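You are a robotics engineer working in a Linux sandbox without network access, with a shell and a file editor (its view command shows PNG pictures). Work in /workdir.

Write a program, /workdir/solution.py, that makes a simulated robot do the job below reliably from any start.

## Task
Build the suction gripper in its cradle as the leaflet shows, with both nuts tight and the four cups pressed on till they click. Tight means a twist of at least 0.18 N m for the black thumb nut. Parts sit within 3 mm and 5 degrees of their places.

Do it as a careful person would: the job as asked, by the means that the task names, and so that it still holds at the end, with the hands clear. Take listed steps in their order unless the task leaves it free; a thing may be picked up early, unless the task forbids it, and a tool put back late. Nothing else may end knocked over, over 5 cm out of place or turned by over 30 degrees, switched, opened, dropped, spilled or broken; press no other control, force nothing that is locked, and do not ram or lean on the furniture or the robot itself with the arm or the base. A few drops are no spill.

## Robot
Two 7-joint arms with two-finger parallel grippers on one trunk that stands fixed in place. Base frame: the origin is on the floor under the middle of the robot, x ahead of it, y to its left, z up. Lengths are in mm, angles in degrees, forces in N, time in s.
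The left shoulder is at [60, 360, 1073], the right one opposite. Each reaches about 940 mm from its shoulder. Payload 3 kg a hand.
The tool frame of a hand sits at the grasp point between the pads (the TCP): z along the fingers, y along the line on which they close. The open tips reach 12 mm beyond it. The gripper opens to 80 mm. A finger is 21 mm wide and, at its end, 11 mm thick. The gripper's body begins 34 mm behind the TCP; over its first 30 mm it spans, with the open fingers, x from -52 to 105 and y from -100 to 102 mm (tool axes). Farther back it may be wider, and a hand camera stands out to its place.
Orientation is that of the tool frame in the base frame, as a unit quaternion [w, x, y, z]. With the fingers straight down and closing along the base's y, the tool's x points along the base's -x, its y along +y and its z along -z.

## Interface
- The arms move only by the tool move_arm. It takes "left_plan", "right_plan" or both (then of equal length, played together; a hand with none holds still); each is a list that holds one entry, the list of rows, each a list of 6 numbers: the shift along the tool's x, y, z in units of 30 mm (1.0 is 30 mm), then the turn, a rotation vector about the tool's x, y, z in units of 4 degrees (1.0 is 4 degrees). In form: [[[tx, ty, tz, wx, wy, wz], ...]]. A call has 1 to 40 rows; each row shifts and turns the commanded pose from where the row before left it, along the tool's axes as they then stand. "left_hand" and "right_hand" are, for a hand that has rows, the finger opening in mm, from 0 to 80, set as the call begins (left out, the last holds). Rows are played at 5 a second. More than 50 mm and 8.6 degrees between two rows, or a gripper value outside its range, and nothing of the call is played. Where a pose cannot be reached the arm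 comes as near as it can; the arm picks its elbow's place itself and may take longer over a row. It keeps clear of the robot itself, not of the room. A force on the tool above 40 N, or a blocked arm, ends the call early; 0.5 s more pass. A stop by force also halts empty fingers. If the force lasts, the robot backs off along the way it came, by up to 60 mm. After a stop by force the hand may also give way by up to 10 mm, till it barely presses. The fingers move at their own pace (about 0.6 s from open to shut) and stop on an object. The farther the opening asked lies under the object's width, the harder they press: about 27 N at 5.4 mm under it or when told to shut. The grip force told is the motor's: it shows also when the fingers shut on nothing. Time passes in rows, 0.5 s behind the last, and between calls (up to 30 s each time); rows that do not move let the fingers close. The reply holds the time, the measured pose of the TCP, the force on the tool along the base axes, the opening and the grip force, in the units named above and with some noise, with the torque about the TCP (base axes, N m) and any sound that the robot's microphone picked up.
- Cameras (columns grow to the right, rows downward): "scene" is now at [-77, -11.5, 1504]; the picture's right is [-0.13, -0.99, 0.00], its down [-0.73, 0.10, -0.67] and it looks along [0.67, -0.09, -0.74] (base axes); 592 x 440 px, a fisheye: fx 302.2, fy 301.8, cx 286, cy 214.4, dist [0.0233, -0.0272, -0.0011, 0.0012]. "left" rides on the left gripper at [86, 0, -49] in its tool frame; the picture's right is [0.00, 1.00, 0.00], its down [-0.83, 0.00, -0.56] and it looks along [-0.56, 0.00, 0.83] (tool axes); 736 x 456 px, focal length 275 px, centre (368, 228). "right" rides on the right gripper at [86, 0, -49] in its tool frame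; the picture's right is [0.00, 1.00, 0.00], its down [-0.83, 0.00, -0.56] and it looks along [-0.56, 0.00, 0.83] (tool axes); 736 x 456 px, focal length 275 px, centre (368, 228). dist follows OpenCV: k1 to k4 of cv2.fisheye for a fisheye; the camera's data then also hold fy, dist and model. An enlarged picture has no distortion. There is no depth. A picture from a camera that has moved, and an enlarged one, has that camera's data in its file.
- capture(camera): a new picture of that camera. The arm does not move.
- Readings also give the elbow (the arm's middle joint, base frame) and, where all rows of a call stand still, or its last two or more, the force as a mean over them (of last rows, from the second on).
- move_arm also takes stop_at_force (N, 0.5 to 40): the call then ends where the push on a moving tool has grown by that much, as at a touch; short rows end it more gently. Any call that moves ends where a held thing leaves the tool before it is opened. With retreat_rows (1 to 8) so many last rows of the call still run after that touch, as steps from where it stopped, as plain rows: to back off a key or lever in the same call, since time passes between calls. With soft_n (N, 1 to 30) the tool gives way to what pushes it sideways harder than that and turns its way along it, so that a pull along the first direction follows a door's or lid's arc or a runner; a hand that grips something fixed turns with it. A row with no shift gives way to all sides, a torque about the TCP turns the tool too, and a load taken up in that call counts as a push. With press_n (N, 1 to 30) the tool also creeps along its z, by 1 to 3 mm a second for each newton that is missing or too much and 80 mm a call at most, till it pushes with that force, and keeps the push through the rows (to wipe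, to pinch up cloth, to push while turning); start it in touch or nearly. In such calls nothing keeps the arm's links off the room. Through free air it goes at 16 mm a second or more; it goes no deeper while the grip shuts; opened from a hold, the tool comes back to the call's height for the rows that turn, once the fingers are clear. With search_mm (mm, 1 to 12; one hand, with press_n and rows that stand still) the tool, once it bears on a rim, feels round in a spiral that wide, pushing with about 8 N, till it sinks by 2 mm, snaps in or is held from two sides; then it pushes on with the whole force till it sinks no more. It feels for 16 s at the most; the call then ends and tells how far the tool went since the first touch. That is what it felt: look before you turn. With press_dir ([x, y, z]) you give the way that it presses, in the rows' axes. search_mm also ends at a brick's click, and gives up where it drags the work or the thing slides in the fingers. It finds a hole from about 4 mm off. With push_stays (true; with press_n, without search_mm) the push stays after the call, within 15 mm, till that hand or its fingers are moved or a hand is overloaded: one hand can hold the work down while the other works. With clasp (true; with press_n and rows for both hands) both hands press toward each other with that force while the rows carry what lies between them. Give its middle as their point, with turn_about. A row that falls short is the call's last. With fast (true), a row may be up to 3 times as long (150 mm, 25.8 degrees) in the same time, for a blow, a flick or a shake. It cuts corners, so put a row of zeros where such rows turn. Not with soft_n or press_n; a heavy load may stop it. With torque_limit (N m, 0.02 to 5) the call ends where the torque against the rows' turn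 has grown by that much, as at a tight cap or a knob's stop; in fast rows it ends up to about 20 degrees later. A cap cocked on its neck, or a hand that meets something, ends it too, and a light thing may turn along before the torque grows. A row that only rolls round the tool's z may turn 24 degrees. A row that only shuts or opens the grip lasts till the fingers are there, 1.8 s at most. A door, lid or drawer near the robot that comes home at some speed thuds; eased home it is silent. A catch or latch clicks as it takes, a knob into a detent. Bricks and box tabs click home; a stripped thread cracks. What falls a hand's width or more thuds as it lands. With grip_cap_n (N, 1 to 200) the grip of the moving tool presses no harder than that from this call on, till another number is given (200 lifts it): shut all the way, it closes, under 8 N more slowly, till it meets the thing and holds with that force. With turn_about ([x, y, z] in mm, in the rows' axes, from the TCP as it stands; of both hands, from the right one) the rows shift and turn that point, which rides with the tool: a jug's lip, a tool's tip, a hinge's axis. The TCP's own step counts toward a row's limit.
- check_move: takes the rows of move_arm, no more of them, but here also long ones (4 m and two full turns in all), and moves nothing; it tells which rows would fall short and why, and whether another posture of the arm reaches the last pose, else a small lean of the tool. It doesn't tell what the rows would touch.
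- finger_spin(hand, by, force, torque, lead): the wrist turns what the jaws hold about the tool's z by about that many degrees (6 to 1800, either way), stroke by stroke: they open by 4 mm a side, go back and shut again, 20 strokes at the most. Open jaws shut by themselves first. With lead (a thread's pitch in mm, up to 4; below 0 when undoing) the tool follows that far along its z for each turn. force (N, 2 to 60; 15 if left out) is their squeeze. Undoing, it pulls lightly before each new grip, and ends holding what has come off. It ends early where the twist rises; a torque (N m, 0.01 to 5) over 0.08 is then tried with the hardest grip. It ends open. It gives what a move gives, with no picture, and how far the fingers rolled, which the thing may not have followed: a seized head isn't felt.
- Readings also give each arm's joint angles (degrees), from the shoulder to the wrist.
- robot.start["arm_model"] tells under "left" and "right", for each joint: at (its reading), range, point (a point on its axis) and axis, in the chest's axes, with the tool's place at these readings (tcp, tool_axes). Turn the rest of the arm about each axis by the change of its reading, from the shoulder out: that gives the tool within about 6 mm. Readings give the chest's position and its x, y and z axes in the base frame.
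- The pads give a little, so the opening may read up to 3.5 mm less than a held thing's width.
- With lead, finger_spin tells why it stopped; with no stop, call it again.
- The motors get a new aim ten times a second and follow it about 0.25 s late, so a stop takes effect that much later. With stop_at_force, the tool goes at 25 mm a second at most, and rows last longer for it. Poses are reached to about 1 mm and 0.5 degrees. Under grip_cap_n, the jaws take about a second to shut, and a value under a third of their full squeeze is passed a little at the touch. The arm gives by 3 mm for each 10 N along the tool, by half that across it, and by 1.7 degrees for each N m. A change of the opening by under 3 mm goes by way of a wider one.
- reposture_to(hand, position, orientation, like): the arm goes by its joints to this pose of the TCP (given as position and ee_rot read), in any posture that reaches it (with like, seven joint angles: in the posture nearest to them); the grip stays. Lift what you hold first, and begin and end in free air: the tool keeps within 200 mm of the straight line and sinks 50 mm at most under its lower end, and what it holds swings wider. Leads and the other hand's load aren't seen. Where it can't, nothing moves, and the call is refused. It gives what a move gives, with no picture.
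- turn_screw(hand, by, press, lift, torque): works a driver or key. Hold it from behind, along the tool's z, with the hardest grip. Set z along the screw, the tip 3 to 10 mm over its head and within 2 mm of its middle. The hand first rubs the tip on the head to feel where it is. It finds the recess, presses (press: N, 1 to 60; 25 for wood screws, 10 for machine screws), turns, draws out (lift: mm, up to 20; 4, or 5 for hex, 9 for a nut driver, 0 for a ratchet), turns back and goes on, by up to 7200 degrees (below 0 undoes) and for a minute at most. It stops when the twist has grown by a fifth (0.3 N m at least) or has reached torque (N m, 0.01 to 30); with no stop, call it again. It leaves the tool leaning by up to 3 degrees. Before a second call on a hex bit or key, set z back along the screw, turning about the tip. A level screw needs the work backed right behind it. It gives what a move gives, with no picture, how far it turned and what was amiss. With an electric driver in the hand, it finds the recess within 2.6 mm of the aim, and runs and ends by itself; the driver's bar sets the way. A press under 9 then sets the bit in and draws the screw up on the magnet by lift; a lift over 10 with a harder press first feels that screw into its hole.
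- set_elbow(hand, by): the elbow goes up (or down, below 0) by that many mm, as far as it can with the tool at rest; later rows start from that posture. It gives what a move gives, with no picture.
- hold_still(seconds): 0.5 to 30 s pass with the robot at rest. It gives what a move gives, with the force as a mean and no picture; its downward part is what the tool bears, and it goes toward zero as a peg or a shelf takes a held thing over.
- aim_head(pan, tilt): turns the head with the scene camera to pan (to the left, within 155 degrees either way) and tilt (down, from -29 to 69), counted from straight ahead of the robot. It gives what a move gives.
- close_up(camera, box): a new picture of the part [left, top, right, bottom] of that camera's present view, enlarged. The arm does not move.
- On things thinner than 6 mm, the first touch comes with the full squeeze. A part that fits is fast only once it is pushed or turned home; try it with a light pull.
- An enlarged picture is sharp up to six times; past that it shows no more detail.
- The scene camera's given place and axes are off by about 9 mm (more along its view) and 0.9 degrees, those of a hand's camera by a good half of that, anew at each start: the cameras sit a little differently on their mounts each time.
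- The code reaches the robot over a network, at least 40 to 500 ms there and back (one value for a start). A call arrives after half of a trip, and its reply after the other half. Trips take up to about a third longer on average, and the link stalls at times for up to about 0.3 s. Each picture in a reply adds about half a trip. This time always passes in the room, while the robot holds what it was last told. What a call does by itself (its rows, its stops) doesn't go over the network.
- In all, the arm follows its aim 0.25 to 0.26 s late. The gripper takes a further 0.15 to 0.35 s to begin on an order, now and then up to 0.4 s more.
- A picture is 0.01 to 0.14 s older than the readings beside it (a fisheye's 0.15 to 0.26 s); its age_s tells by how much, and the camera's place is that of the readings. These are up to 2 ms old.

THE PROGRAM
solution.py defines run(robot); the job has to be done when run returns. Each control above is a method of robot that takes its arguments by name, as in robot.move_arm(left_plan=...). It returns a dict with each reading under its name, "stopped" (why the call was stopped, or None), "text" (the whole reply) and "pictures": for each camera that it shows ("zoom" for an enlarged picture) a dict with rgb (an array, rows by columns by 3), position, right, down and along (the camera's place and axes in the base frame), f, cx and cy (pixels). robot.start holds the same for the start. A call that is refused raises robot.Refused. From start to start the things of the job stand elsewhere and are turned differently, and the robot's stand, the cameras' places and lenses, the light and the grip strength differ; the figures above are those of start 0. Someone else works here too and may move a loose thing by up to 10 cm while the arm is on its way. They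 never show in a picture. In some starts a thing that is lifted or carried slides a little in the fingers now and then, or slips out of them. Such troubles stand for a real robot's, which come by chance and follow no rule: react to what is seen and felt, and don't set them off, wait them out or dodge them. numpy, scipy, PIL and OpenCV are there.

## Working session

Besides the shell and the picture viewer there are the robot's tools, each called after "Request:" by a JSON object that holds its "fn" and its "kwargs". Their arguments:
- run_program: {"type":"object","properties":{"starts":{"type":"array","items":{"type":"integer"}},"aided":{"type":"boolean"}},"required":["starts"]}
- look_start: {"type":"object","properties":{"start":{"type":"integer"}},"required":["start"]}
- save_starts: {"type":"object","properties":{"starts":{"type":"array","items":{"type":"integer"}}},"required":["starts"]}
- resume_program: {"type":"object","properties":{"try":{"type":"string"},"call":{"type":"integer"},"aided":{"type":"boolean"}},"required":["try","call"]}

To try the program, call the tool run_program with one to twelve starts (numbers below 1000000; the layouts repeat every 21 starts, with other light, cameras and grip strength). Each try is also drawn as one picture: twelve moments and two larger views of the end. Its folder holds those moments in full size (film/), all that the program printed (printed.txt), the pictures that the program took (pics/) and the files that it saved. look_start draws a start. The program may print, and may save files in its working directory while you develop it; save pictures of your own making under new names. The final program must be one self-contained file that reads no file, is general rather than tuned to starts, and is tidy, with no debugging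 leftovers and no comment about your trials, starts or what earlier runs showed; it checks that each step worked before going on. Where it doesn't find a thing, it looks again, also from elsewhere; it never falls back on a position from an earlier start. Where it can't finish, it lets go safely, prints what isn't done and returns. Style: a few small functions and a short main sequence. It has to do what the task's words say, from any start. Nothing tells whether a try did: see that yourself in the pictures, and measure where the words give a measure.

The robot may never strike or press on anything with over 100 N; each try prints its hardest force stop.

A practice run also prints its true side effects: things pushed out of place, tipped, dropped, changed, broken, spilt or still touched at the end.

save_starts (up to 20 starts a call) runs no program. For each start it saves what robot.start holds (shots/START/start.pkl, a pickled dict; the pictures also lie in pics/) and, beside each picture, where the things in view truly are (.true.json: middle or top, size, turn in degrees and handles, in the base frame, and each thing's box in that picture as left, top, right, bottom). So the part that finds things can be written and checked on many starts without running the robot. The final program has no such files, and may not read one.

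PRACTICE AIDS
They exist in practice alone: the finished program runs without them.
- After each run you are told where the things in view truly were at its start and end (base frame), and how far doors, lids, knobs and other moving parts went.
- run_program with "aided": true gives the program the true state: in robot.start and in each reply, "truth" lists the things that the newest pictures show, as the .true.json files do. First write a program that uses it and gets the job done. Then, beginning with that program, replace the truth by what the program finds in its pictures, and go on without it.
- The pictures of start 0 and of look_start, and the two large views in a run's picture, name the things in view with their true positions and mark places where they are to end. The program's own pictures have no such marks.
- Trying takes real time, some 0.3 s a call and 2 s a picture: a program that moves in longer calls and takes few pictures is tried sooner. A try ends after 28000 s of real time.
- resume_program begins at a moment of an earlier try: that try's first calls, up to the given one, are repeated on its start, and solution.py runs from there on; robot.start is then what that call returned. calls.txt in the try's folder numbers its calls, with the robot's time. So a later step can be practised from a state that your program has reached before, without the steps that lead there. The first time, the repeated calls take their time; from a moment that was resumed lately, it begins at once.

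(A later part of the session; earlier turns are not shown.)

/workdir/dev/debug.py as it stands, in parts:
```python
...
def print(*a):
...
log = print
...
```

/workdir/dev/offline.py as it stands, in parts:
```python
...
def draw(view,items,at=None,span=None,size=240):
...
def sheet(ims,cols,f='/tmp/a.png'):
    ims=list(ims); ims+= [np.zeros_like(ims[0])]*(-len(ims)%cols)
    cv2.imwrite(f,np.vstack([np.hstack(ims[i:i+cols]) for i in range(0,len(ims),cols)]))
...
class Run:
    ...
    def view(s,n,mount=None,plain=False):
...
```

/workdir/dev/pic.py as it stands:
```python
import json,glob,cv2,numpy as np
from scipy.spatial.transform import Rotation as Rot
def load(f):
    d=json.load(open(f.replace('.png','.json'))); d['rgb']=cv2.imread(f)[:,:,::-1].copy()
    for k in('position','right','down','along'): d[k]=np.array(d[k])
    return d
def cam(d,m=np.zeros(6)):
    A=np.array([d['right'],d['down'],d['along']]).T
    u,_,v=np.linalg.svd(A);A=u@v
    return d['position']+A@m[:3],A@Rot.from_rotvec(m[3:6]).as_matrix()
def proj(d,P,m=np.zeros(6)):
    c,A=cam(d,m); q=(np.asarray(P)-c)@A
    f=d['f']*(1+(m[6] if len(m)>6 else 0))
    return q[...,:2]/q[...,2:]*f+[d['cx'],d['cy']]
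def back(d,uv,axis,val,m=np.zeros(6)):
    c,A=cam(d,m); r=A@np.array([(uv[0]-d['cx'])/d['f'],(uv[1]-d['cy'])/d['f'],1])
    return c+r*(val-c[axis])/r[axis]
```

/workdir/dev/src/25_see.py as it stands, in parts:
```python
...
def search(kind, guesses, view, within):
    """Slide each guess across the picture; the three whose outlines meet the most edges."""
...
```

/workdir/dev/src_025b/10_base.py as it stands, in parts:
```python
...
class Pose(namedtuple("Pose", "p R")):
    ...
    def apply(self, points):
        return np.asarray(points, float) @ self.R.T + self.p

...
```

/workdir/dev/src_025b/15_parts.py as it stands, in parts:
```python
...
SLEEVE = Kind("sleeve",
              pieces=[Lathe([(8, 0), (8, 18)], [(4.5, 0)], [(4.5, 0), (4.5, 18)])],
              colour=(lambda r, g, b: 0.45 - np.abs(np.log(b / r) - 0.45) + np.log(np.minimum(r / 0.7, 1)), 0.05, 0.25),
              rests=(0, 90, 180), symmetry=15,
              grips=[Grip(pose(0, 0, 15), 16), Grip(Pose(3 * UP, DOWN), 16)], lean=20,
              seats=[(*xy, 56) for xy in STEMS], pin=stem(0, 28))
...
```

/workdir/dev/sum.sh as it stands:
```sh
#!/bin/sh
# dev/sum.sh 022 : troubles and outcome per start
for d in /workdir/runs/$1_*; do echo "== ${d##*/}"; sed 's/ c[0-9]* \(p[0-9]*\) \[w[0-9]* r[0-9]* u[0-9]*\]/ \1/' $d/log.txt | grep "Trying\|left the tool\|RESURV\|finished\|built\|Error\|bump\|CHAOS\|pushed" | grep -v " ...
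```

Request:
{"fn": "run_program", "kwargs": {"starts": [90,91,92,93,94,95,96,97,98,99,100,101], "aided": true}}

```text
start 90: the program ran to its end; ended at 1871 s after 469 calls; force stops 0; side effects: none; picture: runs/026_start90/film.png
truly, at the start (base frame, mm): cup bar middle [663.0, 247.0, 760.0], turned 45.0 degrees; white sleeve middle [847.0, 167.0, 747.0], turned -63.0 degrees; white sleeve middle [612.0, 225.0, 749.0], turned -86.0 degrees; cup bar middle [666.0, -143.0, 760.0], turned -99.0 degrees; white sleeve middle [677.0, 146.0, 757.0], turned 157.0 degrees; white sleeve middle [762.0, 406.0, 749.0], turned -35.0 degrees; black thumb nut middle [610.0, -53.0, 748.0], turned 125.0 degrees; orange suction cup middle [757.0, -378.0, 756.0], turned -177.0 degrees; orange suction cup middle [819.0, -224.0, 764.0], turned 93.0 degrees; black thumb nut middle [631.0, 184.0, 748.0], turned -44.0 degrees; orange suction cup middle [650.0, -264.0, 756.0], turned -121.0 degrees; orange suction cup middle [663.0, -346.0, 756.0], turned 68.0 degrees; gripper beam middle [749.0, 47.0, 775.0], turned -90.0 degrees
truly, at the end (base frame, mm): cup bar middle [750.0, 125.0, 804.0], turned 89.0 degrees; white sleeve middle [807.0, -33.0, 805.0], turned 127.0 degrees; white sleeve middle [690.0, 126.0, 805.0], turned -85.0 degrees; cup bar middle [748.0, -31.0, 804.0], turned -92.0 degrees; white sleeve middle [810.0, 124.0, 805.0], turned 155.0 degrees; white sleeve middle [688.0, -29.0, 805.0], turned -65.0 degrees; black thumb nut middle [748.0, -31.0, 804.0], turned 128.0 degrees; orange suction cup middle [810.0, 124.0, 830.0], turned -133.0 degrees; orange suction cup middle [688.0, -29.0, 830.0], turned 109.0 degrees; black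 thumb nut middle [750.0, 125.0, 804.0], turned -74.0 degrees; orange suction cup middle [690.0, 126.0, 830.0], turned -90.0 degrees; orange suction cup middle [808.0, -33.0, 830.0], turned 61.0 degrees
1864 c468 p148 [w1726 r1268 u192] The suction gripper is built.

start 91: the program ran to its end; ended at 1775 s after 462 calls; force stops 0; side effects: none; picture: runs/026_start91/film.png
truly, at the start (base frame, mm): cup bar middle [677.0, 146.0, 760.0], turned 169.0 degrees; white sleeve middle [827.0, 235.0, 749.0], turned 94.0 degrees; white sleeve middle [827.0, 43.0, 749.0], turned 124.0 degrees; cup bar middle [684.0, -304.0, 760.0], turned -90.0 degrees; white sleeve middle [563.0, -93.0, 749.0], turned -71.0 degrees; white sleeve middle [875.0, 71.0, 749.0], turned -78.0 degrees; black thumb nut middle [744.0, 32.0, 748.0], turned 77.0 degrees; orange suction cup middle [623.0, -493.0, 756.0], turned -33.0 degrees; orange suction cup middle [834.0, -258.0, 756.0], turned -35.0 degrees; black thumb nut middle [651.0, -411.0, 748.0], turned 127.0 degrees; orange suction cup middle [921.0, -493.0, 756.0], turned -93.0 degrees; orange suction cup middle [860.0, -410.0, 753.0], turned 87.0 degrees; gripper beam middle [714.0, -129.0, 775.0], turned -90.0 degrees
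truly, at the end (base frame, mm): cup bar middle [714.0, -51.0, 804.0], turned -90.0 degrees; white sleeve middle [773.0, -51.0, 805.0], turned 110.0 degrees; white sleeve middle [774.0, -206.0, 805.0], turned 109.0 degrees; cup bar middle [715.0, -207.0, 804.0], turned 91.0 degrees; white sleeve middle [653.0, -50.0, 805.0], turned -86.0 degrees; white sleeve middle [655.0, -207.0, 805.0], turned 26.0 degrees; black thumb nut middle [714.0, -51.0, 804.0], turned 54.0 degrees; orange suction cup middle [655.0, -207.0, 830.0], turned -3.0 degrees; orange suction cup middle [775.0, -206.0, 830.0], turned -80.0 degrees; black thumb nut middle [714.0, -207.0, 804.0], turned 117.0 degrees; orange suction cup middle [774.0, -51.0, 830.0], turned -32.0 degrees; orange suction cup middle [654.0, -50.0, 830.0], turned 155.0 degrees
1769 c461 p146 [w1597 r1186 u177] The suction gripper is built.

start 92: the program ran to its end; ended at 1579 s after 411 calls; force stops 0; side effects: none; picture: runs/026_start92/film.png
truly, at the start (base frame, mm): cup bar middle [621.0, 141.0, 760.0], turned 140.0 degrees; white sleeve middle [615.0, 44.0, 749.0], turned 31.0 degrees; white sleeve middle [848.0, 317.0, 749.0], turned 128.0 degrees; cup bar middle [623.0, -246.0, 760.0], turned -109.0 degrees; white sleeve middle [724.0, 108.0, 749.0], turned -158.0 degrees; white sleeve middle [571.0, 173.0, 749.0], turned 83.0 degrees; black thumb nut middle [641.0, 275.0, 748.0], turned 82.0 degrees; orange suction cup middle [602.0, -401.0, 756.0], turned -20.0 degrees; orange suction cup middle [816.0, -213.0, 756.0], turned 88.0 degrees; black thumb nut middle [919.0, -389.0, 748.0], turned 13.0 degrees; orange suction cup middle [743.0, -440.0, 756.0], turned -98.0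 degrees; orange suction cup middle [878.0, -258.0, 756.0], turned -35.0 degrees
truly, at the end (base frame, mm): cup bar middle [713.0, 20.0, 804.0], turned 90.0 degrees; white sleeve middle [774.0, -136.0, 805.0], turned 89.0 degrees; white sleeve middle [773.0, 19.0, 805.0], turned 97.0 degrees; cup bar middle [714.0, -136.0, 804.0], turned -90.0 degrees; white sleeve middle [653.0, 19.0, 805.0], turned -158.0 degrees; white sleeve middle [654.0, -135.0, 805.0], turned 52.0 degrees; black thumb nut middle [714.0, 20.0, 804.0], turned 42.0 degrees; orange suction cup middle [654.0, -136.0, 830.0], turned -4.0 degrees; orange suction cup middle [774.0, -136.0, 830.0], turned 57.0 degrees; black thumb nut middle [714.0, -136.0, 804.0], turned 35.0 degrees; orange suction cup middle [653.0, 20.0, 830.0], turned -68.0 degrees; orange suction cup middle [773.0, 20.0, 830.0], turned 10.0 degrees
1572 c410 p134 [w1474 r1060 u152] The suction gripper is built.

start 93: the program ran to its end; ended at 1607 s after 391 calls; force stops 0; side effects: none; picture: runs/026_start93/film.png
truly, at the start (base frame, mm): cup bar middle [616.0, 369.0, 760.0], turned -130.0 degrees; white sleeve middle [814.0, 200.0, 749.0], turned -32.0 degrees; white sleeve middle [711.0, 445.0, 749.0], turned 119.0 degrees; cup bar middle [582.0, -140.0, 760.0], turned 177.0 degrees; white sleeve middle [661.0, 187.0, 749.0], turned 179.0 degrees; white sleeve middle [567.0, 102.0, 749.0], turned 171.0 degrees; black thumb nut middle [871.0, 338.0, 748.0], turned -152.0 degrees; orange suction cup middle [679.0, -328.0, 756.0], turned -111.0 degrees; orange suction cup middle [786.0, -243.0, 764.0], turned 85.0 degrees; black thumb nut middle [604.0, -306.0, 748.0], turned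 -30.0 degrees; orange suction cup middle [899.0, -277.0, 756.0], turned 95.0 degrees; orange suction cup middle [717.0, -445.0, 756.0], turned -44.0 degrees; gripper beam middle [714.0, 12.0, 775.0], turned -90.0 degrees
truly, at the end (base frame, mm): cup bar middle [715.0, 89.0, 804.0], turned -91.0 degrees; white sleeve middle [774.0, -67.0, 805.0], turned -2.0 degrees; white sleeve middle [774.0, 88.0, 805.0], turned 99.0 degrees; cup bar middle [713.0, -66.0, 804.0], turned 89.0 degrees; white sleeve middle [655.0, 90.0, 805.0], turned 164.0 degrees; white sleeve middle [654.0, -65.0, 805.0], turned 138.0 degrees; black thumb nut middle [714.0, 90.0, 804.0], turned 127.0 degrees; orange suction cup middle [653.0, -66.0, 830.0], turned -81.0 degrees; orange suction cup middle [773.0, -67.0, 830.0], turned 100.0 degrees; black thumb nut middle [714.0, -66.0, 804.0], turned -18.0 degrees; orange suction cup middle [775.0, 89.0, 830.0], turned 124.0 degrees; orange suction cup middle [655.0, 90.0, 830.0], turned 1.0 degrees
1599 c390 p127 [w1430 r1070 u131] The suction gripper is built.

start 94: the program ran to its end; ended at 1650 s after 407 calls; force stops 0; side effects: none; picture: runs/026_start94/film.png
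truly, at the start (base frame, mm): cup bar middle [608.0, 235.0, 760.0], turned 25.0 degrees; white sleeve middle [925.0, 287.0, 749.0], turned 115.0 degrees; white sleeve middle [679.0, 339.0, 749.0], turned -105.0 degrees; cup bar middle [639.0, -223.0, 760.0], turned 175.0 degrees; white sleeve middle [595.0, 131.0, 749.0], turned -146.0 degrees; white sleeve middle [728.0, 204.0, 749.0], turned 159.0 degrees; black thumb nut middle [760.0, 394.0, 748.0], turned 23.0 degrees; orange suction cup middle [564.0, -116.0, 756.0], turned 99.0 degrees; orange suction cup middle [919.0, -226.0, 756.0], turned 1.0 degrees; black thumb nut middle [557.0, -38.0, 748.0], turned 64.0 degrees; orange suction cup middle [832.0, -426.0, 756.0], turned -179.0 degrees; orange suction cup middle [556.0, -295.0, 756.0], turned -160.0 degrees; gripper beam middle [714.0, 12.0, 775.0], turned -90.0 degrees
truly, at the end (base frame, mm): cup bar middle [714.0, 90.0, 804.0], turned 90.0 degrees; white sleeve middle [773.0, -67.0, 805.0], turned -125.0 degrees; white sleeve middle [654.0, 90.0, 805.0], turned -167.0 degrees; cup bar middle [713.0, -66.0, 804.0], turned 89.0 degrees; white sleeve middle [653.0, -65.0, 805.0], turned -161.0 degrees; white sleeve middle [774.0, 89.0, 805.0], turned -156.0 degrees; black thumb nut middle [714.0, 90.0, 804.0], turned -32.0 degrees; orange suction cup middle [653.0, -65.0, 830.0], turned 99.0 degrees; orange suction cup middle [654.0, 90.0, 830.0], turned 62.0 degrees; black thumb nut middle [713.0, -66.0, 804.0], turned -7.0 degrees; orange suction cup middle [774.0, 90.0, 830.0], turned -178.0 degrees; orange suction cup middle [773.0, -67.0, 830.0], turned -160.0 degrees
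1642 c406 p130 [w1491 r1095 u142] The suction gripper is built.

start 95: the program ran to its end; ended at 1134 s after 258 calls; force stops 0; side effects: lifter sleeve0 is still touched; picture: runs/026_start95/film.png
truly, at the start (base frame, mm): cup bar middle [666.0, 160.0, 760.0], turned 59.0 degrees; white sleeve middle [667.0, 297.0, 749.0], turned 121.0 degrees; white sleeve middle [894.0, 298.0, 749.0], turned 155.0 degrees; cup bar middle [625.0, -219.0, 760.0], turned 107.0 degrees; white sleeve middle [590.0, 43.0, 749.0], turned -60.0 degrees; white sleeve middle [672.0, 244.0, 749.0], turned -14.0 degrees; black thumb nut middle [553.0, 14.0, 748.0], turned 78.0 degrees; orange suction cup middle [754.0, -236.0, 756.0], turned 7.0 degrees; orange suction cup middle [900.0, -371.0, 756.0], turned -49.0 degrees; black thumb nut middle [848.0, -247.0, 748.0], turned 48.0 degrees; orange suction cup middle [648.0, -387.0, 756.0], turned -126.0 degrees; orange suction cup middle [714.0, -446.0, 756.0], turned 147.0 degrees; gripper beam middle [714.0, -59.0, 775.0], turned -90.0 degrees
truly, at the end (base frame, mm): cup bar middle [714.0, 19.0, 804.0], turned 90.0 degrees; white sleeve middle [654.0, -135.0, 822.0], turned 67.0 degrees; white sleeve middle [894.0, 298.0, 749.0], turned 155.0 degrees; cup bar middle [713.0, -136.0, 804.0], turned 89.0 degrees; white sleeve middle [590.0, 43.0, 749.0], turned -60.0 degrees; white sleeve middle [655.0, 20.0, 805.0], turned -30.0 degrees; black thumb nut middle [714.0, 19.0, 804.0], turned 93.0 degrees; orange suction cup middle [754.0, -236.0, 756.0], turned 7.0 degrees; orange suction cup middle [900.0, -371.0, 756.0], turned -49.0 degrees; black thumb nut middle [713.0, -137.0, 804.0],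 turned 39.0 degrees; orange suction cup middle [648.0, -387.0, 756.0], turned -126.0 degrees; orange suction cup middle [714.0, -446.0, 756.0], turned 147.0 degrees; gripper beam middle [714.0, -59.0, 776.0], turned -91.0 degrees; gripper leaflet middle [1065.0, -118.0, 873.0], turned -89.0 degrees
1134 c258 p90 [w1160 r786 u134] Not finished: the left hand can't get free.

start 96: the program ran to its end; ended at 1824 s after 448 calls; force stops 0; side effects: none; picture: runs/026_start96/film.png
truly, at the start (base frame, mm): cup bar middle [655.0, 440.0, 760.0], turned 31.0 degrees; white sleeve middle [549.0, 227.0, 749.0], turned -67.0 degrees; white sleeve middle [612.0, 176.0, 749.0], turned 164.0 degrees; cup bar middle [741.0, -113.0, 760.0], turned -72.0 degrees; white sleeve middle [781.0, 370.0, 757.0], turned -75.0 degrees; white sleeve middle [718.0, 241.0, 749.0], turned 18.0 degrees; black thumb nut middle [622.0, 270.0, 748.0], turned 117.0 degrees; orange suction cup middle [931.0, -205.0, 756.0], turned 126.0 degrees; orange suction cup middle [586.0, -58.0, 756.0], turned 172.0 degrees; black thumb nut middle [607.0, -207.0, 748.0], turned -84.0 degrees; orange suction cup middle [883.0, -122.0, 756.0], turned 49.0 degrees; orange suction cup middle [599.0, -301.0, 756.0], turned 75.0 degrees; gripper beam middle [714.0, 83.0, 775.0], turned -90.0 degrees
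truly, at the end (base frame, mm): cup bar middle [714.0, 161.0, 804.0], turned 89.0 degrees; white sleeve middle [655.0, 162.0, 805.0], turned -69.0 degrees; white sleeve middle [774.0, 5.0, 805.0], turned 148.0 degrees; cup bar middle [714.0, 5.0, 804.0], turned 89.0 degrees; white sleeve middle [653.0, 6.0, 805.0], turned -159.0 degrees; white sleeve middle [775.0, 161.0, 805.0], turned 50.0 degrees; black thumb nut middle [714.0, 161.0, 804.0], turned 87.0 degrees; orange suction cup middle [774.0, 4.0, 830.0], turned 36.0 degrees; orange suction cup middle [654.0, 6.0, 830.0], turned 173.0 degrees; black thumb nut middle [713.0, 5.0, 804.0], turned -89.0 degrees; orange suction cup middle [774.0, 161.0, 830.0], turned 124.0 degrees; orange suction cup middle [654.0, 162.0, 830.0], turned 121.0 degrees
1818 c447 p141 [w1622 r1199 u172] The suction gripper is built.

start 97: the program ran to its end; ended at 1890 s after 468 calls; force stops 0; side effects: none; picture: runs/026_start97/film.png
truly, at the start (base frame, mm): cup bar middle [641.0, 86.0, 760.0], turned -78.0 degrees; white sleeve middle [715.0, 336.0, 749.0], turned -65.0 degrees; white sleeve middle [598.0, 240.0, 749.0], turned -162.0 degrees; cup bar middle [723.0, -248.0, 760.0], turned -65.0 degrees; white sleeve middle [556.0, -15.0, 749.0], turned -48.0 degrees; white sleeve middle [913.0, 118.0, 749.0], turned -141.0 degrees; black thumb nut middle [675.0, 220.0, 748.0], turned 20.0 degrees; orange suction cup middle [608.0, -343.0, 756.0], turned -64.0 degrees; orange suction cup middle [863.0, -250.0, 756.0], turned 42.0 degrees; black thumb nut middle [579.0, -103.0, 748.0], turned 155.0 degrees; orange suction cup middle [668.0, -481.0, 756.0], turned 71.0 degrees; orange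 suction cup middle [842.0, -468.0, 756.0], turned -165.0 degrees; gripper beam middle [714.0, -59.0, 775.0], turned -90.0 degrees
truly, at the end (base frame, mm): cup bar middle [713.0, 19.0, 804.0], turned -89.0 degrees; white sleeve middle [774.0, 20.0, 805.0], turned -95.0 degrees; white sleeve middle [654.0, -136.0, 805.0], turned 167.0 degrees; cup bar middle [714.0, -137.0, 804.0], turned 90.0 degrees; white sleeve middle [654.0, 18.0, 805.0], turned -46.0 degrees; white sleeve middle [774.0, -137.0, 805.0], turned -66.0 degrees; black thumb nut middle [714.0, 19.0, 804.0], turned -24.0 degrees; orange suction cup middle [654.0, -137.0, 830.0], turned -49.0 degrees; orange suction cup middle [773.0, 20.0, 830.0], turned 56.0 degrees; black thumb nut middle [713.0, -137.0, 804.0], turned 70.0 degrees; orange suction cup middle [774.0, -138.0, 830.0], turned 100.0 degrees; orange suction cup middle [653.0, 18.0, 830.0], turned -119.0 degrees
1883 c467 p148 [w1769 r1253 u228] The suction gripper is built.

start 98: the program ran to its end; ended at 1499 s after 390 calls; force stops 0; side effects: none; picture: runs/026_start98/film.png
truly, at the start (base frame, mm): cup bar middle [561.0, 193.0, 760.0], turned -168.0 degrees; white sleeve middle [715.0, 200.0, 749.0], turned -1.0 degrees; white sleeve middle [770.0, 122.0, 757.0], turned -103.0 degrees; cup bar middle [599.0, -116.0, 760.0], turned 34.0 degrees; white sleeve middle [795.0, 288.0, 757.0], turned 80.0 degrees; white sleeve middle [686.0, 169.0, 749.0], turned -34.0 degrees; black thumb nut middle [587.0, 344.0, 748.0], turned -63.0 degrees; orange suction cup middle [694.0, -248.0, 756.0], turned -4.0 degrees; orange suction cup middle [871.0, -314.0, 756.0], turned -152.0 degrees; black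 thumb nut middle [596.0, -220.0, 748.0], turned 56.0 degrees; orange suction cup middle [629.0, -390.0, 756.0], turned 4.0 degrees; orange suction cup middle [837.0, -131.0, 756.0], turned 47.0 degrees; gripper beam middle [714.0, 12.0, 775.0], turned -90.0 degrees
truly, at the end (base frame, mm): cup bar middle [713.0, 91.0, 804.0], turned -90.0 degrees; white sleeve middle [773.0, 91.0, 805.0], turned 29.0 degrees; white sleeve middle [653.0, -64.0, 805.0], turned -71.0 degrees; cup bar middle [713.0, -65.0, 804.0], turned 89.0 degrees; white sleeve middle [773.0, -66.0, 805.0], turned 81.0 degrees; white sleeve middle [654.0, 91.0, 805.0], turned -19.0 degrees; black thumb nut middle [714.0, 91.0, 804.0], turned -120.0 degrees; orange suction cup middle [653.0, -64.0, 830.0], turned 11.0 degrees; orange suction cup middle [653.0, 90.0, 830.0], turned -93.0 degrees; black thumb nut middle [713.0, -65.0, 804.0], turned 52.0 degrees; orange suction cup middle [773.0, -66.0, 830.0], turned 19.0 degrees; orange suction cup middle [773.0, 91.0, 830.0], turned 3.0 degrees
1492 c389 p127 [w1362 r1033 u121] The suction gripper is built.

start 99: the program ran to its end; ended at 1598 s after 390 calls; force stops 0; side effects: none; picture: runs/026_start99/film.png
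truly, at the start (base frame, mm): cup bar middle [661.0, 200.0, 760.0], turned -72.0 degrees; white sleeve middle [885.0, 260.0, 749.0], turned -130.0 degrees; white sleeve middle [628.0, 278.0, 749.0], turned 22.0 degrees; cup bar middle [638.0, -160.0, 760.0], turned -126.0 degrees; white sleeve middle [588.0, 263.0, 749.0], turned 122.0 degrees; white sleeve middle [564.0, 221.0, 749.0], turned -149.0 degrees; black thumb nut middle [814.0, 149.0, 748.0], turned -105.0 degrees; orange suction cup middle [624.0, -336.0, 756.0], turned -179.0 degrees; orange suction cup middle [724.0, -380.0, 756.0], turned 71.0 degrees; black thumb nut middle [775.0, -417.0, 748.0], turned 128.0 degrees; orange suction cup middle [586.0, -249.0, 756.0], turned -10.0 degrees; orange suction cup middle [904.0, -223.0, 756.0], turned 114.0 degrees; gripper beam middle [714.0, 12.0, 775.0], turned -90.0 degrees
truly, at the end (base frame, mm): cup bar middle [714.0, 90.0, 804.0], turned -90.0 degrees; white sleeve middle [774.0, -67.0, 805.0], turned -174.0 degrees; white sleeve middle [774.0, 90.0, 805.0], turned -23.0 degrees; cup bar middle [714.0, -66.0, 804.0], turned -90.0 degrees; white sleeve middle [654.0, -65.0, 805.0], turned 108.0 degrees; white sleeve middle [654.0, 89.0, 805.0], turned -163.0 degrees; black thumb nut middle [713.0, 90.0, 804.0], turned -83.0 degrees; orange suction cup middle [654.0, 90.0, 830.0], turned -149.0 degrees; orange suction cup middle [774.0, 90.0, 830.0], turned 71.0 degrees; black thumb nut middle [714.0, -66.0, 804.0], turned 149.0 degrees; orange suction cup middle [654.0, -66.0, 830.0], turned 5.0 degrees; orange suction cup middle [774.0, -67.0, 830.0], turned 144.0 degrees
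1590 c389 p127 [w1431 r1077 u135] The suction gripper is built.

start 100: the program ran to its end; ended at 1555 s after 390 calls; force stops 0; side effects: none; picture: runs/026_start100/film.png
truly, at the start (base frame, mm): cup bar middle [705.0, 480.0, 760.0], turned -40.0 degrees; white sleeve middle [688.0, 379.0, 749.0], turned -41.0 degrees; white sleeve middle [900.0, 270.0, 749.0], turned 113.0 degrees; cup bar middle [616.0, 13.0, 760.0], turned 12.0 degrees; white sleeve middle [852.0, 389.0, 757.0], turned 113.0 degrees; white sleeve middle [662.0, 303.0, 749.0], turned 35.0 degrees; black thumb nut middle [718.0, 289.0, 748.0], turned -133.0 degrees; orange suction cup middle [674.0, -127.0, 756.0], turned 0.0 degrees; orange suction cup middle [707.0, -65.0, 756.0], turned 157.0 degrees; black thumb nut middle [574.0, -75.0, 748.0], turned 93.0 degrees; orange suction cup middle [700.0, -282.0, 756.0], turned -83.0 degrees; orange suction cup middle [796.0, -282.0, 756.0], turned -119.0 degrees
truly, at the end (base frame, mm): cup bar middle [749.0, 197.0, 804.0], turned -90.0 degrees; white sleeve middle [809.0, 197.0, 805.0], turned -56.0 degrees; white sleeve middle [809.0, 41.0, 805.0], turned 53.0 degrees; cup bar middle [749.0, 41.0, 804.0], turned 90.0 degrees; white sleeve middle [689.0, 41.0, 805.0], turned 159.0 degrees; white sleeve middle [689.0, 196.0, 805.0], turned 20.0 degrees; black thumb nut middle [750.0, 197.0, 804.0], turned -144.0 degrees; orange suction cup middle [689.0, 197.0, 830.0], turned 30.0 degrees; orange suction cup middle [689.0, 41.0, 830.0], turned 156.0 degrees; black thumb nut middle [748.0, 41.0, 804.0], turned 82.0 degrees; orange suction cup middle [809.0, 197.0, 830.0], turned -39.0 degrees; orange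 suction cup middle [809.0, 41.0, 830.0], turned -134.0 degrees
1549 c389 p127 [w1358 r1068 u126] The suction gripper is built.

start 101: the program ran to its end; ended at 1698 s after 432 calls; force stops 0; side effects: none; picture: runs/026_start101/film.png
truly, at the start (base frame, mm): cup bar middle [649.0, 467.0, 760.0], turned 5.0 degrees; white sleeve middle [946.0, 421.0, 749.0], turned 157.0 degrees; white sleeve middle [820.0, 344.0, 757.0], turned 117.0 degrees; cup bar middle [600.0, -97.0, 760.0], turned -160.0 degrees; white sleeve middle [824.0, 197.0, 749.0], turned -27.0 degrees; white sleeve middle [587.0, 47.0, 749.0], turned -126.0 degrees; black thumb nut middle [563.0, 318.0, 748.0], turned 127.0 degrees; orange suction cup middle [565.0, -195.0, 756.0], turned -9.0 degrees; orange suction cup middle [849.0, -81.0, 756.0], turned 38.0 degrees; black thumb nut middle [695.0, -82.0, 748.0], turned 163.0 degrees; orange suction cup middle [760.0, -116.0, 756.0], turned 8.0 degrees; orange suction cup middle [646.0, -250.0, 756.0], turned 40.0 degrees; gripper beam middle [714.0, 83.0, 775.0], turned -90.0 degrees
truly, at the end (base frame, mm): cup bar middle [715.0, 161.0, 804.0], turned 89.0 degrees; white sleeve middle [655.0, 162.0, 805.0], turned -128.0 degrees; white sleeve middle [775.0, 160.0, 805.0], turned 131.0 degrees; cup bar middle [714.0, 5.0, 804.0], turned -90.0 degrees; white sleeve middle [774.0, 5.0, 805.0], turned -101.0 degrees; white sleeve middle [654.0, 5.0, 805.0], turned 159.0 degrees; black thumb nut middle [714.0, 161.0, 804.0], turned 85.0 degrees; orange suction cup middle [655.0, 161.0, 830.0], turned 21.0 degrees; orange suction cup middle [775.0, 160.0, 830.0], turned 113.0 degrees; black thumb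 nut middle [714.0, 5.0, 804.0], turned 140.0 degrees; orange suction cup middle [654.0, 4.0, 830.0], turned 19.0 degrees; orange suction cup middle [774.0, 5.0, 830.0], turned 40.0 degrees
1691 c431 p138 [w1535 r1125 u156] The suction gripper is built.
```

```bash
cd /workdir && tail -42 runs/026_start95/log.txt | cut -c1-260; dev/sum.sh 026; tail -22 runs/026_start95/calls.txt | cut -c1-300
```

```text
 726 c182 p71 [w834 r489 u109] spin 900.00 None [ 713.1 -137.4  815.7]
 762 c183 p71 [w864 r519 u109] spin 210.00 the twist at the wrist rose to the torque asked for [ 712.9 -137.8  815.7]
 777 c188 p73 [w874 r529 u109] on_pin thumb nut 0.85 [ -0.46 -78.25  55.9 ] 0.19 -0.13 T:bar 713,-137,804 t0
 777 c188 p73 [w874 r529 u109] PLAN thumb nut right (0,78,56) from 553,13 t0 e8 lean0 roll-37 slack173 open45
 787 c192 p75 [w882 r536 u110] seat 0.82 [ 0.85 -0.33 -0.11]
 793 c194 p76 [w885 r539 u110] unmoved 0.86 [0.   0.09 0.24] T:nut 553,14,748 t0
 798 c196 p76 [w888 r542 u110] grasp [ 0.08 -0.32 -0.7 ] None
 799 c197 p76 [w889 r543 u110] shut 26.70 43.70 [0.50 0.60 -0.50]
 810 c200 p77 [w902 r554 u111] load 0.81 [ 0.1  -0.05 -1.42 -0.04 -0.35  0.  ] [715.14  18.96 827.72] T:nut 715,19,826 t1
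 815 c203 p77 [w907 r560 u111]   felt [-0.74  0.36  6.82] [0.00 0.30 0.20] stopped
 818 c205 p77 [w910 r563 u111]   pulled 0.60 6.70
 885 c207 p77 [w958 r611 u111] spin 1010.00 None [714.3  18.6 817. ]
 950 c208 p77 [w1003 r656 u111] spin 900.00 None [714.3  19.1 814.8]
 995 c209 p77 [w1035 r688 u111] spin 210.00 the twist at the wrist rose to the torque asked for [714.   19.4 813.7]
1008 c214 p79 [w1045 r697 u112] on_pin thumb nut 0.85 [ 0.3  77.98 55.68] 0.21 -0.13 T:bar 714,19,804 t0
1015 c215 p79 [w1049 r700 u113] PLAN sleeve left (-60,78,56) from 672,243 t0 e9 lean0 roll-4 slack168 open34
1026 c219 p81 [w1057 r707 u113] seat 0.77 [ 0.18 -0.84 -0.11]
1032 c221 p82 [w1061 r711 u114] unmoved 0.90 [ 0.09 -0.13  0.24] T:eve 672,244,749 t0
1037 c223 p82 [w1063 r713 u114] grasp [ 0.35 -0.64 -0.7 ] None
1039 c224 p82 [w1064 r714 u114] shut 14.80 43.60 [-0.90 0.70 1.00]
1050 c227 p83 [w1075 r724 u115] load 0.91 [-0.19  0.14 -0.29  0.12 -0.22  0.  ] [654.88  18.36 846.79] T:eve 655,19,846 t1
1056 c230 p83 [w1079 r728 u115]   felt [ 0.36 -0.58 26.41] [-0.10 1.60 0.60] stopped
1060 c231 p83 [w1084 r733 u115]   pushed [ 0.26 -0.18  0.61] [-2.50 0.90 4.00]
1076 c237 p85 [w1095 r742 u116] on_pin sleeve 0.80 [-59.57  77.04  55.98] 0.08 -0.30 T:eve 654,19,805 t0
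1076 c237 p85 [w1096 r742 u117] PLAN sleeve left (-60,-78,56) from 667,297 t0 e18 lean0 roll5 slack180 open34
1088 c241 p87 [w1103 r749 u118] seat 0.80 [ 1.23 -0.63  0.01]
1095 c243 p88 [w1107 r752 u118] unmoved 0.92 [-0.08 -0.05  0.2 ] T:eve 667,297,749 t0
1100 c245 p88 [w1109 r754 u118] grasp [-0.38 -0.71  0.3 ] None
1101 c246 p88 [w1110 r755 u118] shut 14.50 44.10 [0.40 0.90 0.30]
1120 c250 p89 [w1126 r770 u119] load 0.61 [-0.2   0.   -3.27 -0.   -0.31 -0.  ] [ 656.01 -137.18  850.07] T:eve 656,-133,834 t0
1127 c253 p89 [w1132 r777 u119]   felt [ 2.83  0.88 41.29] [0.10 -0.70 1.50] stopped
1129 c255 p90 [w1136 r780 u120] load 0.58 [-0.06 -0.03 -0.13  0.   -0.01  0.  ] [ 655.47 -137.12  846.3 ] T:eve 655,-134,832 t10
1134 c258 p90 [w1142 r786 u120]   felt [-0.5  -1.38 31.92] [-0.50 -3.20 0.80] stopped
1134 c258 p90 [w1142 r786 u120] Trying again: the sleeve did not go onto its pin.
1134 c258 p90 [w1149 r786 u124] Trying again: there is no place to put the sleeve down.
1134 c258 p90 [w1155 r786 u129] Trying again: there is no place to put the sleeve down.
1134 c258 p90 [w1160 r786 u134] Trying again: there is no place to put the sleeve down.
1134 c258 p90 [w1160 r786 u134] Not finished: the left hand can't get free.
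1134 c258 p90 [w1166 r786 u139] Trying again: there is no place to put the sleeve down.
1134 c258 p90 [w1173 r786 u143] Trying again: there is no place to put the sleeve down.
1134 c258 p90 [w1178 r786 u148] Trying again: there is no place to put the sleeve down.
1134 c258 p90 [w1178 r786 u148] The left arm is not clear: the left hand can't get free.
== 026_start100
1530 p125   pushed [0.07 0.34 0.63] [-0.90 -0.70 4.70]
1549 p127 The suction gripper is built.
== 026_start101
 445 p56 the sleeve has been moved.
1394 p115   pushed [-0.03 -0.55  1.06] [-5.40 -2.80 6.70]
1691 p138 The suction gripper is built.
== 026_start90
 923 p82    ! stopped in row 14 (right hand): the held thing left the tool
1864 p148 The suction gripper is built.
== 026_start91
1151 p91 the sleeve has been moved.
1769 p146 The suction gripper is built.
== 026_start92
 428 p58 the cup bar has been moved.
1315 p108   pushed [ 0.69 -0.38  0.36] [-0.70 0.70 2.00]
1572 p134 The suction gripper is built.
== 026_start93
1430 p113   pushed [-0.39 -0.29  0.69] [-1.80 -1.50 3.70]
1599 p127 The suction gripper is built.
== 026_start94
1642 p130 The suction gripper is built.
== 026_start95
1060 p83   pushed [ 0.26 -0.18  0.61] [-2.50 0.90 4.00]
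1134 p90 the sleeve did not go onto its pin.
1134 p90 there is no place to put the sleeve down.
1134 p90 there is no place to put the sleeve down.
1134 p90 there is no place to put the sleeve down.
1134 p90 Not finished: the left hand can't get free.
1134 p90 there is no place to put the sleeve down.
1134 p90 there is no place to put the sleeve down.
1134 p90 there is no place to put the sleeve down.
== 026_start96
 513 p59    ! stopped in row 8 (right hand): the held thing left the tool
1818 p141 The suction gripper is built.
== 026_start97
 980 p86 the thumb nut did not go onto its pin.
1452 p113   pushed [0.33 0.19 0.15] [-1.00 -0.30 3.30]
1883 p148 The suction gripper is built.
== 026_start98
1409 p119   pushed [-0.81  0.02 10.77] [0.20 1.80 1.50]
1492 p127 The suction gripper is built.
== 026_start99
1590 p127 The suction gripper is built.
237 1076.8 s close_up
238 1081.9 s move_arm
239 1082.1 s close_up
240 1088.3 s move_arm
241 1088.5 s close_up
242 1095.0 s move_arm
243 1095.1 s close_up
244 1096.8 s move_arm
245 1099.5 s move_arm
246 1101.0 s move_arm
247 1109.9 s move_arm
248 1118.6 s move_arm
249 1120.5 s move_arm
250 1120.9 s close_up
251 1123.3 s move_arm
252 1125.3 s move_arm
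253 1126.6 s move_arm
254 1128.6 s move_arm
255 1128.8 s close_up
256 1130.9 s move_arm
257 1132.3 s move_arm
258 1133.7 s move_arm
```

View /workdir/runs/026_start95/film.png

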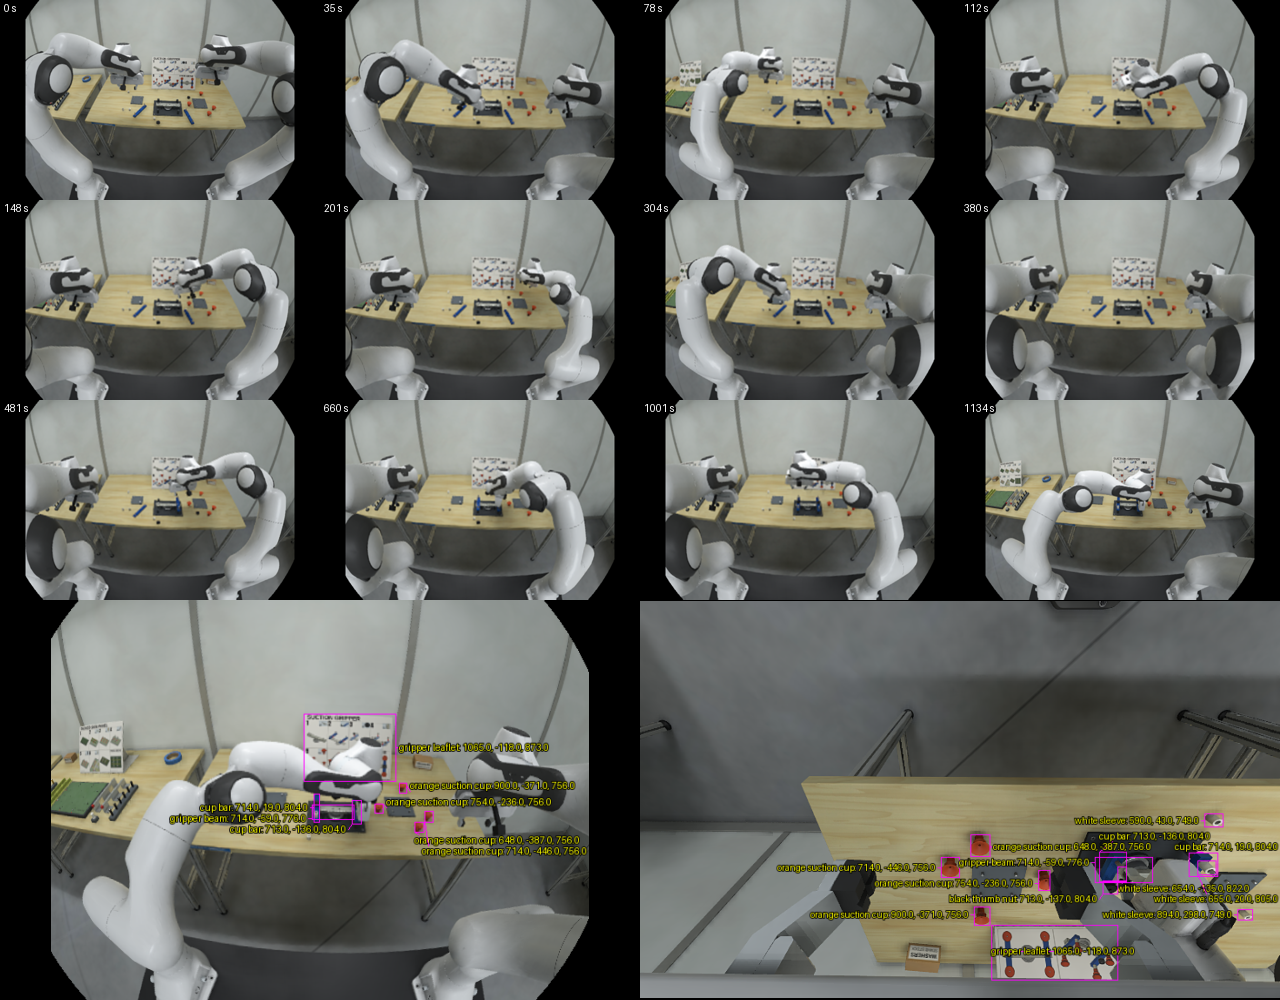

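```bash
cd /workdir && cat > /tmp/v.py <<'E'
exec(open('/workdir/dev/offline.py').read())
r=Run('026_start95'); ims=[]
for n in (83,89,90):
    v=r.view(n); w=v.tcp@v.held; print(n,v.held.p,v.m['opening'],[ (t['centre'],t['tilt']) for t in v.m['truth'] if 'sleeve' in t['name']], v.tcp.p)
    ims.append(draw(v,[(SLEEVE,w,str(n))],w.apply(SLEEVE.middle),70,400))
sheet(ims,3)
E
python3 /tmp/v.py; grep -h "load" runs/02[2-6]_*/log.txt | awk '{print $8}' | sort -n | awk '{a[NR]=$1} END{for(i=1;i<=25;i++) printf "%s ",a[i]; print NR, a[int(NR/2)]}'
```

```text
83 [-0.35  0.   15.7 ] 14.8 [([667.0, 297.0, 749.0], 0), ([894.0, 298.0, 749.0], 0), ([590.0, 43.0, 749.0], 0), ([655.0, 19.0, 846.0], 1)] [654.6  18.8 853.2]
89 [ 0.38  0.   14.7 ] 13.7 [([656.0, -133.0, 834.0], 0), ([894.0, 298.0, 749.0], 0), ([590.0, 43.0, 749.0], 0), ([654.0, 19.0, 805.0], 0)] [ 656.  -137.4  852.5]
90 [ 0.18  0.   11.43] 13.7 [([655.0, -134.0, 832.0], 10), ([894.0, 298.0, 749.0], 0), ([590.0, 43.0, 749.0], 0), ([654.0, 19.0, 805.0], 0)] [ 655.5 -137.3  848.6]
goal, 0.45 0.57 0.57 0.57 0.58 0.58 0.58 0.59 0.59 0.60 0.60 0.61 0.61 0.61 0.61 0.62 0.62 0.62 0.62 0.63 0.63 0.63 0.63 0.63 686 0.82
```

View /tmp/a.png

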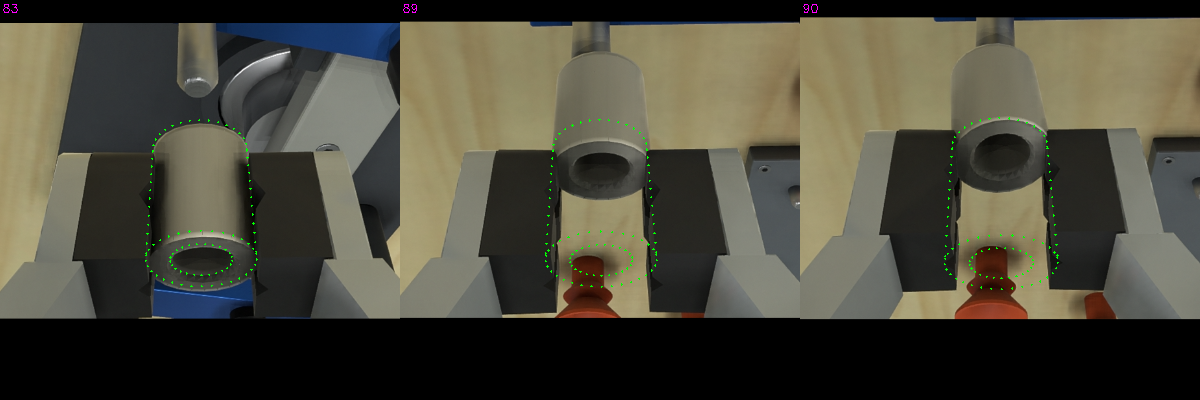

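```bash
cd /workdir && python3 - <<'E'
import glob,re,numpy as np
for f in sorted(glob.glob('runs/02[2-6]_*/log.txt')):
    for l in open(f):
        m=re.search(r'p(\d+) .* load ([\d.]+) \[(.*?)\] \[(.*?)\] (T:\w+ (-?\d+),(-?\d+),(-?\d+) t(\d+))?',l)
        if not m: continue
        w=np.array(m[3].split(),float); c=np.array(m[4].split(),float); T=np.array(m.groups()[5:8],float) if m[5] else c
        if np.linalg.norm(w[:3])>2.6 or abs(w[4])>3 or np.linalg.norm((c-T)[:2])>2.2 or abs(c[2]-T[2])>3.5: print(f[5:16],m[1],m[2],w,'err',(c-T).round(1),m[5])
E
```

```text
022_start46 65 0.74 [ 0.09 -0.04  3.56 -0.27  0.48 -0.12] err [0.7 0.3 0.6] T:bar 714,-67,834 t1
023_start58 93 0.87 [-1.02  0.03  0.34  0.14 -3.5   0.  ] err [ 0.6 -0.9 -0.3] T:eve 688,41,845 t0
023_start61 68 0.75 [ 0.89 -0.01  2.76 -0.24  0.41 -0.14] err [-0.4  0.  -1. ] T:bar 712,162,836 t0
024_start72 125 0.76 [ 2.52 -0.04  7.34 -0.04  0.18  0.  ] err [-0.2  0.6  0.8] T:cup 775,89,844 t1
024_start74 83 0.90 [-0.93  0.07  0.18  0.07 -3.58 -0.  ] err [ 0.6 -0.2  0.1] T:eve 653,21,848 t0
025_start83 178 0.45 [-0.22 -0.03 -1.53  0.35  0.34 -0.02] err [-2.7  1.7 -0.3] T:cup 777,17,854 t12
025_start89 136 0.87 [-0.89  0.2   1.23 -0.04 -3.25  0.  ] err [ 0.6  0.  -1.3] T:eve 809,52,846 t0
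025_start89 150 0.86 [-1.21 -0.03 -0.11  0.05 -3.55 -0.01] err [0.4 0.  0.9] T:eve 809,-99,847 t180
026_start90 65 0.70 [-0.13 -0.11  4.    0.02 -0.27  0.11] err [ 0.5 -0.2  0.5] T:bar 750,126,832 t0
026_start95 89 0.61 [-0.2   0.   -3.27 -0.   -0.31 -0.  ] err [ 0.  -4.2 16.1] T:eve 656,-133,834 t0
026_start95 90 0.58 [-0.06 -0.03 -0.13  0.   -0.01  0.  ] err [ 0.5 -3.1 14.3] T:eve 655,-134,832 t10
026_start97 94 0.78 [-1.06 -0.23  0.43 -0.18 -3.05  0.  ] err [ 0.8  0.1 -0.4] T:nut 714,20,826 t0
```

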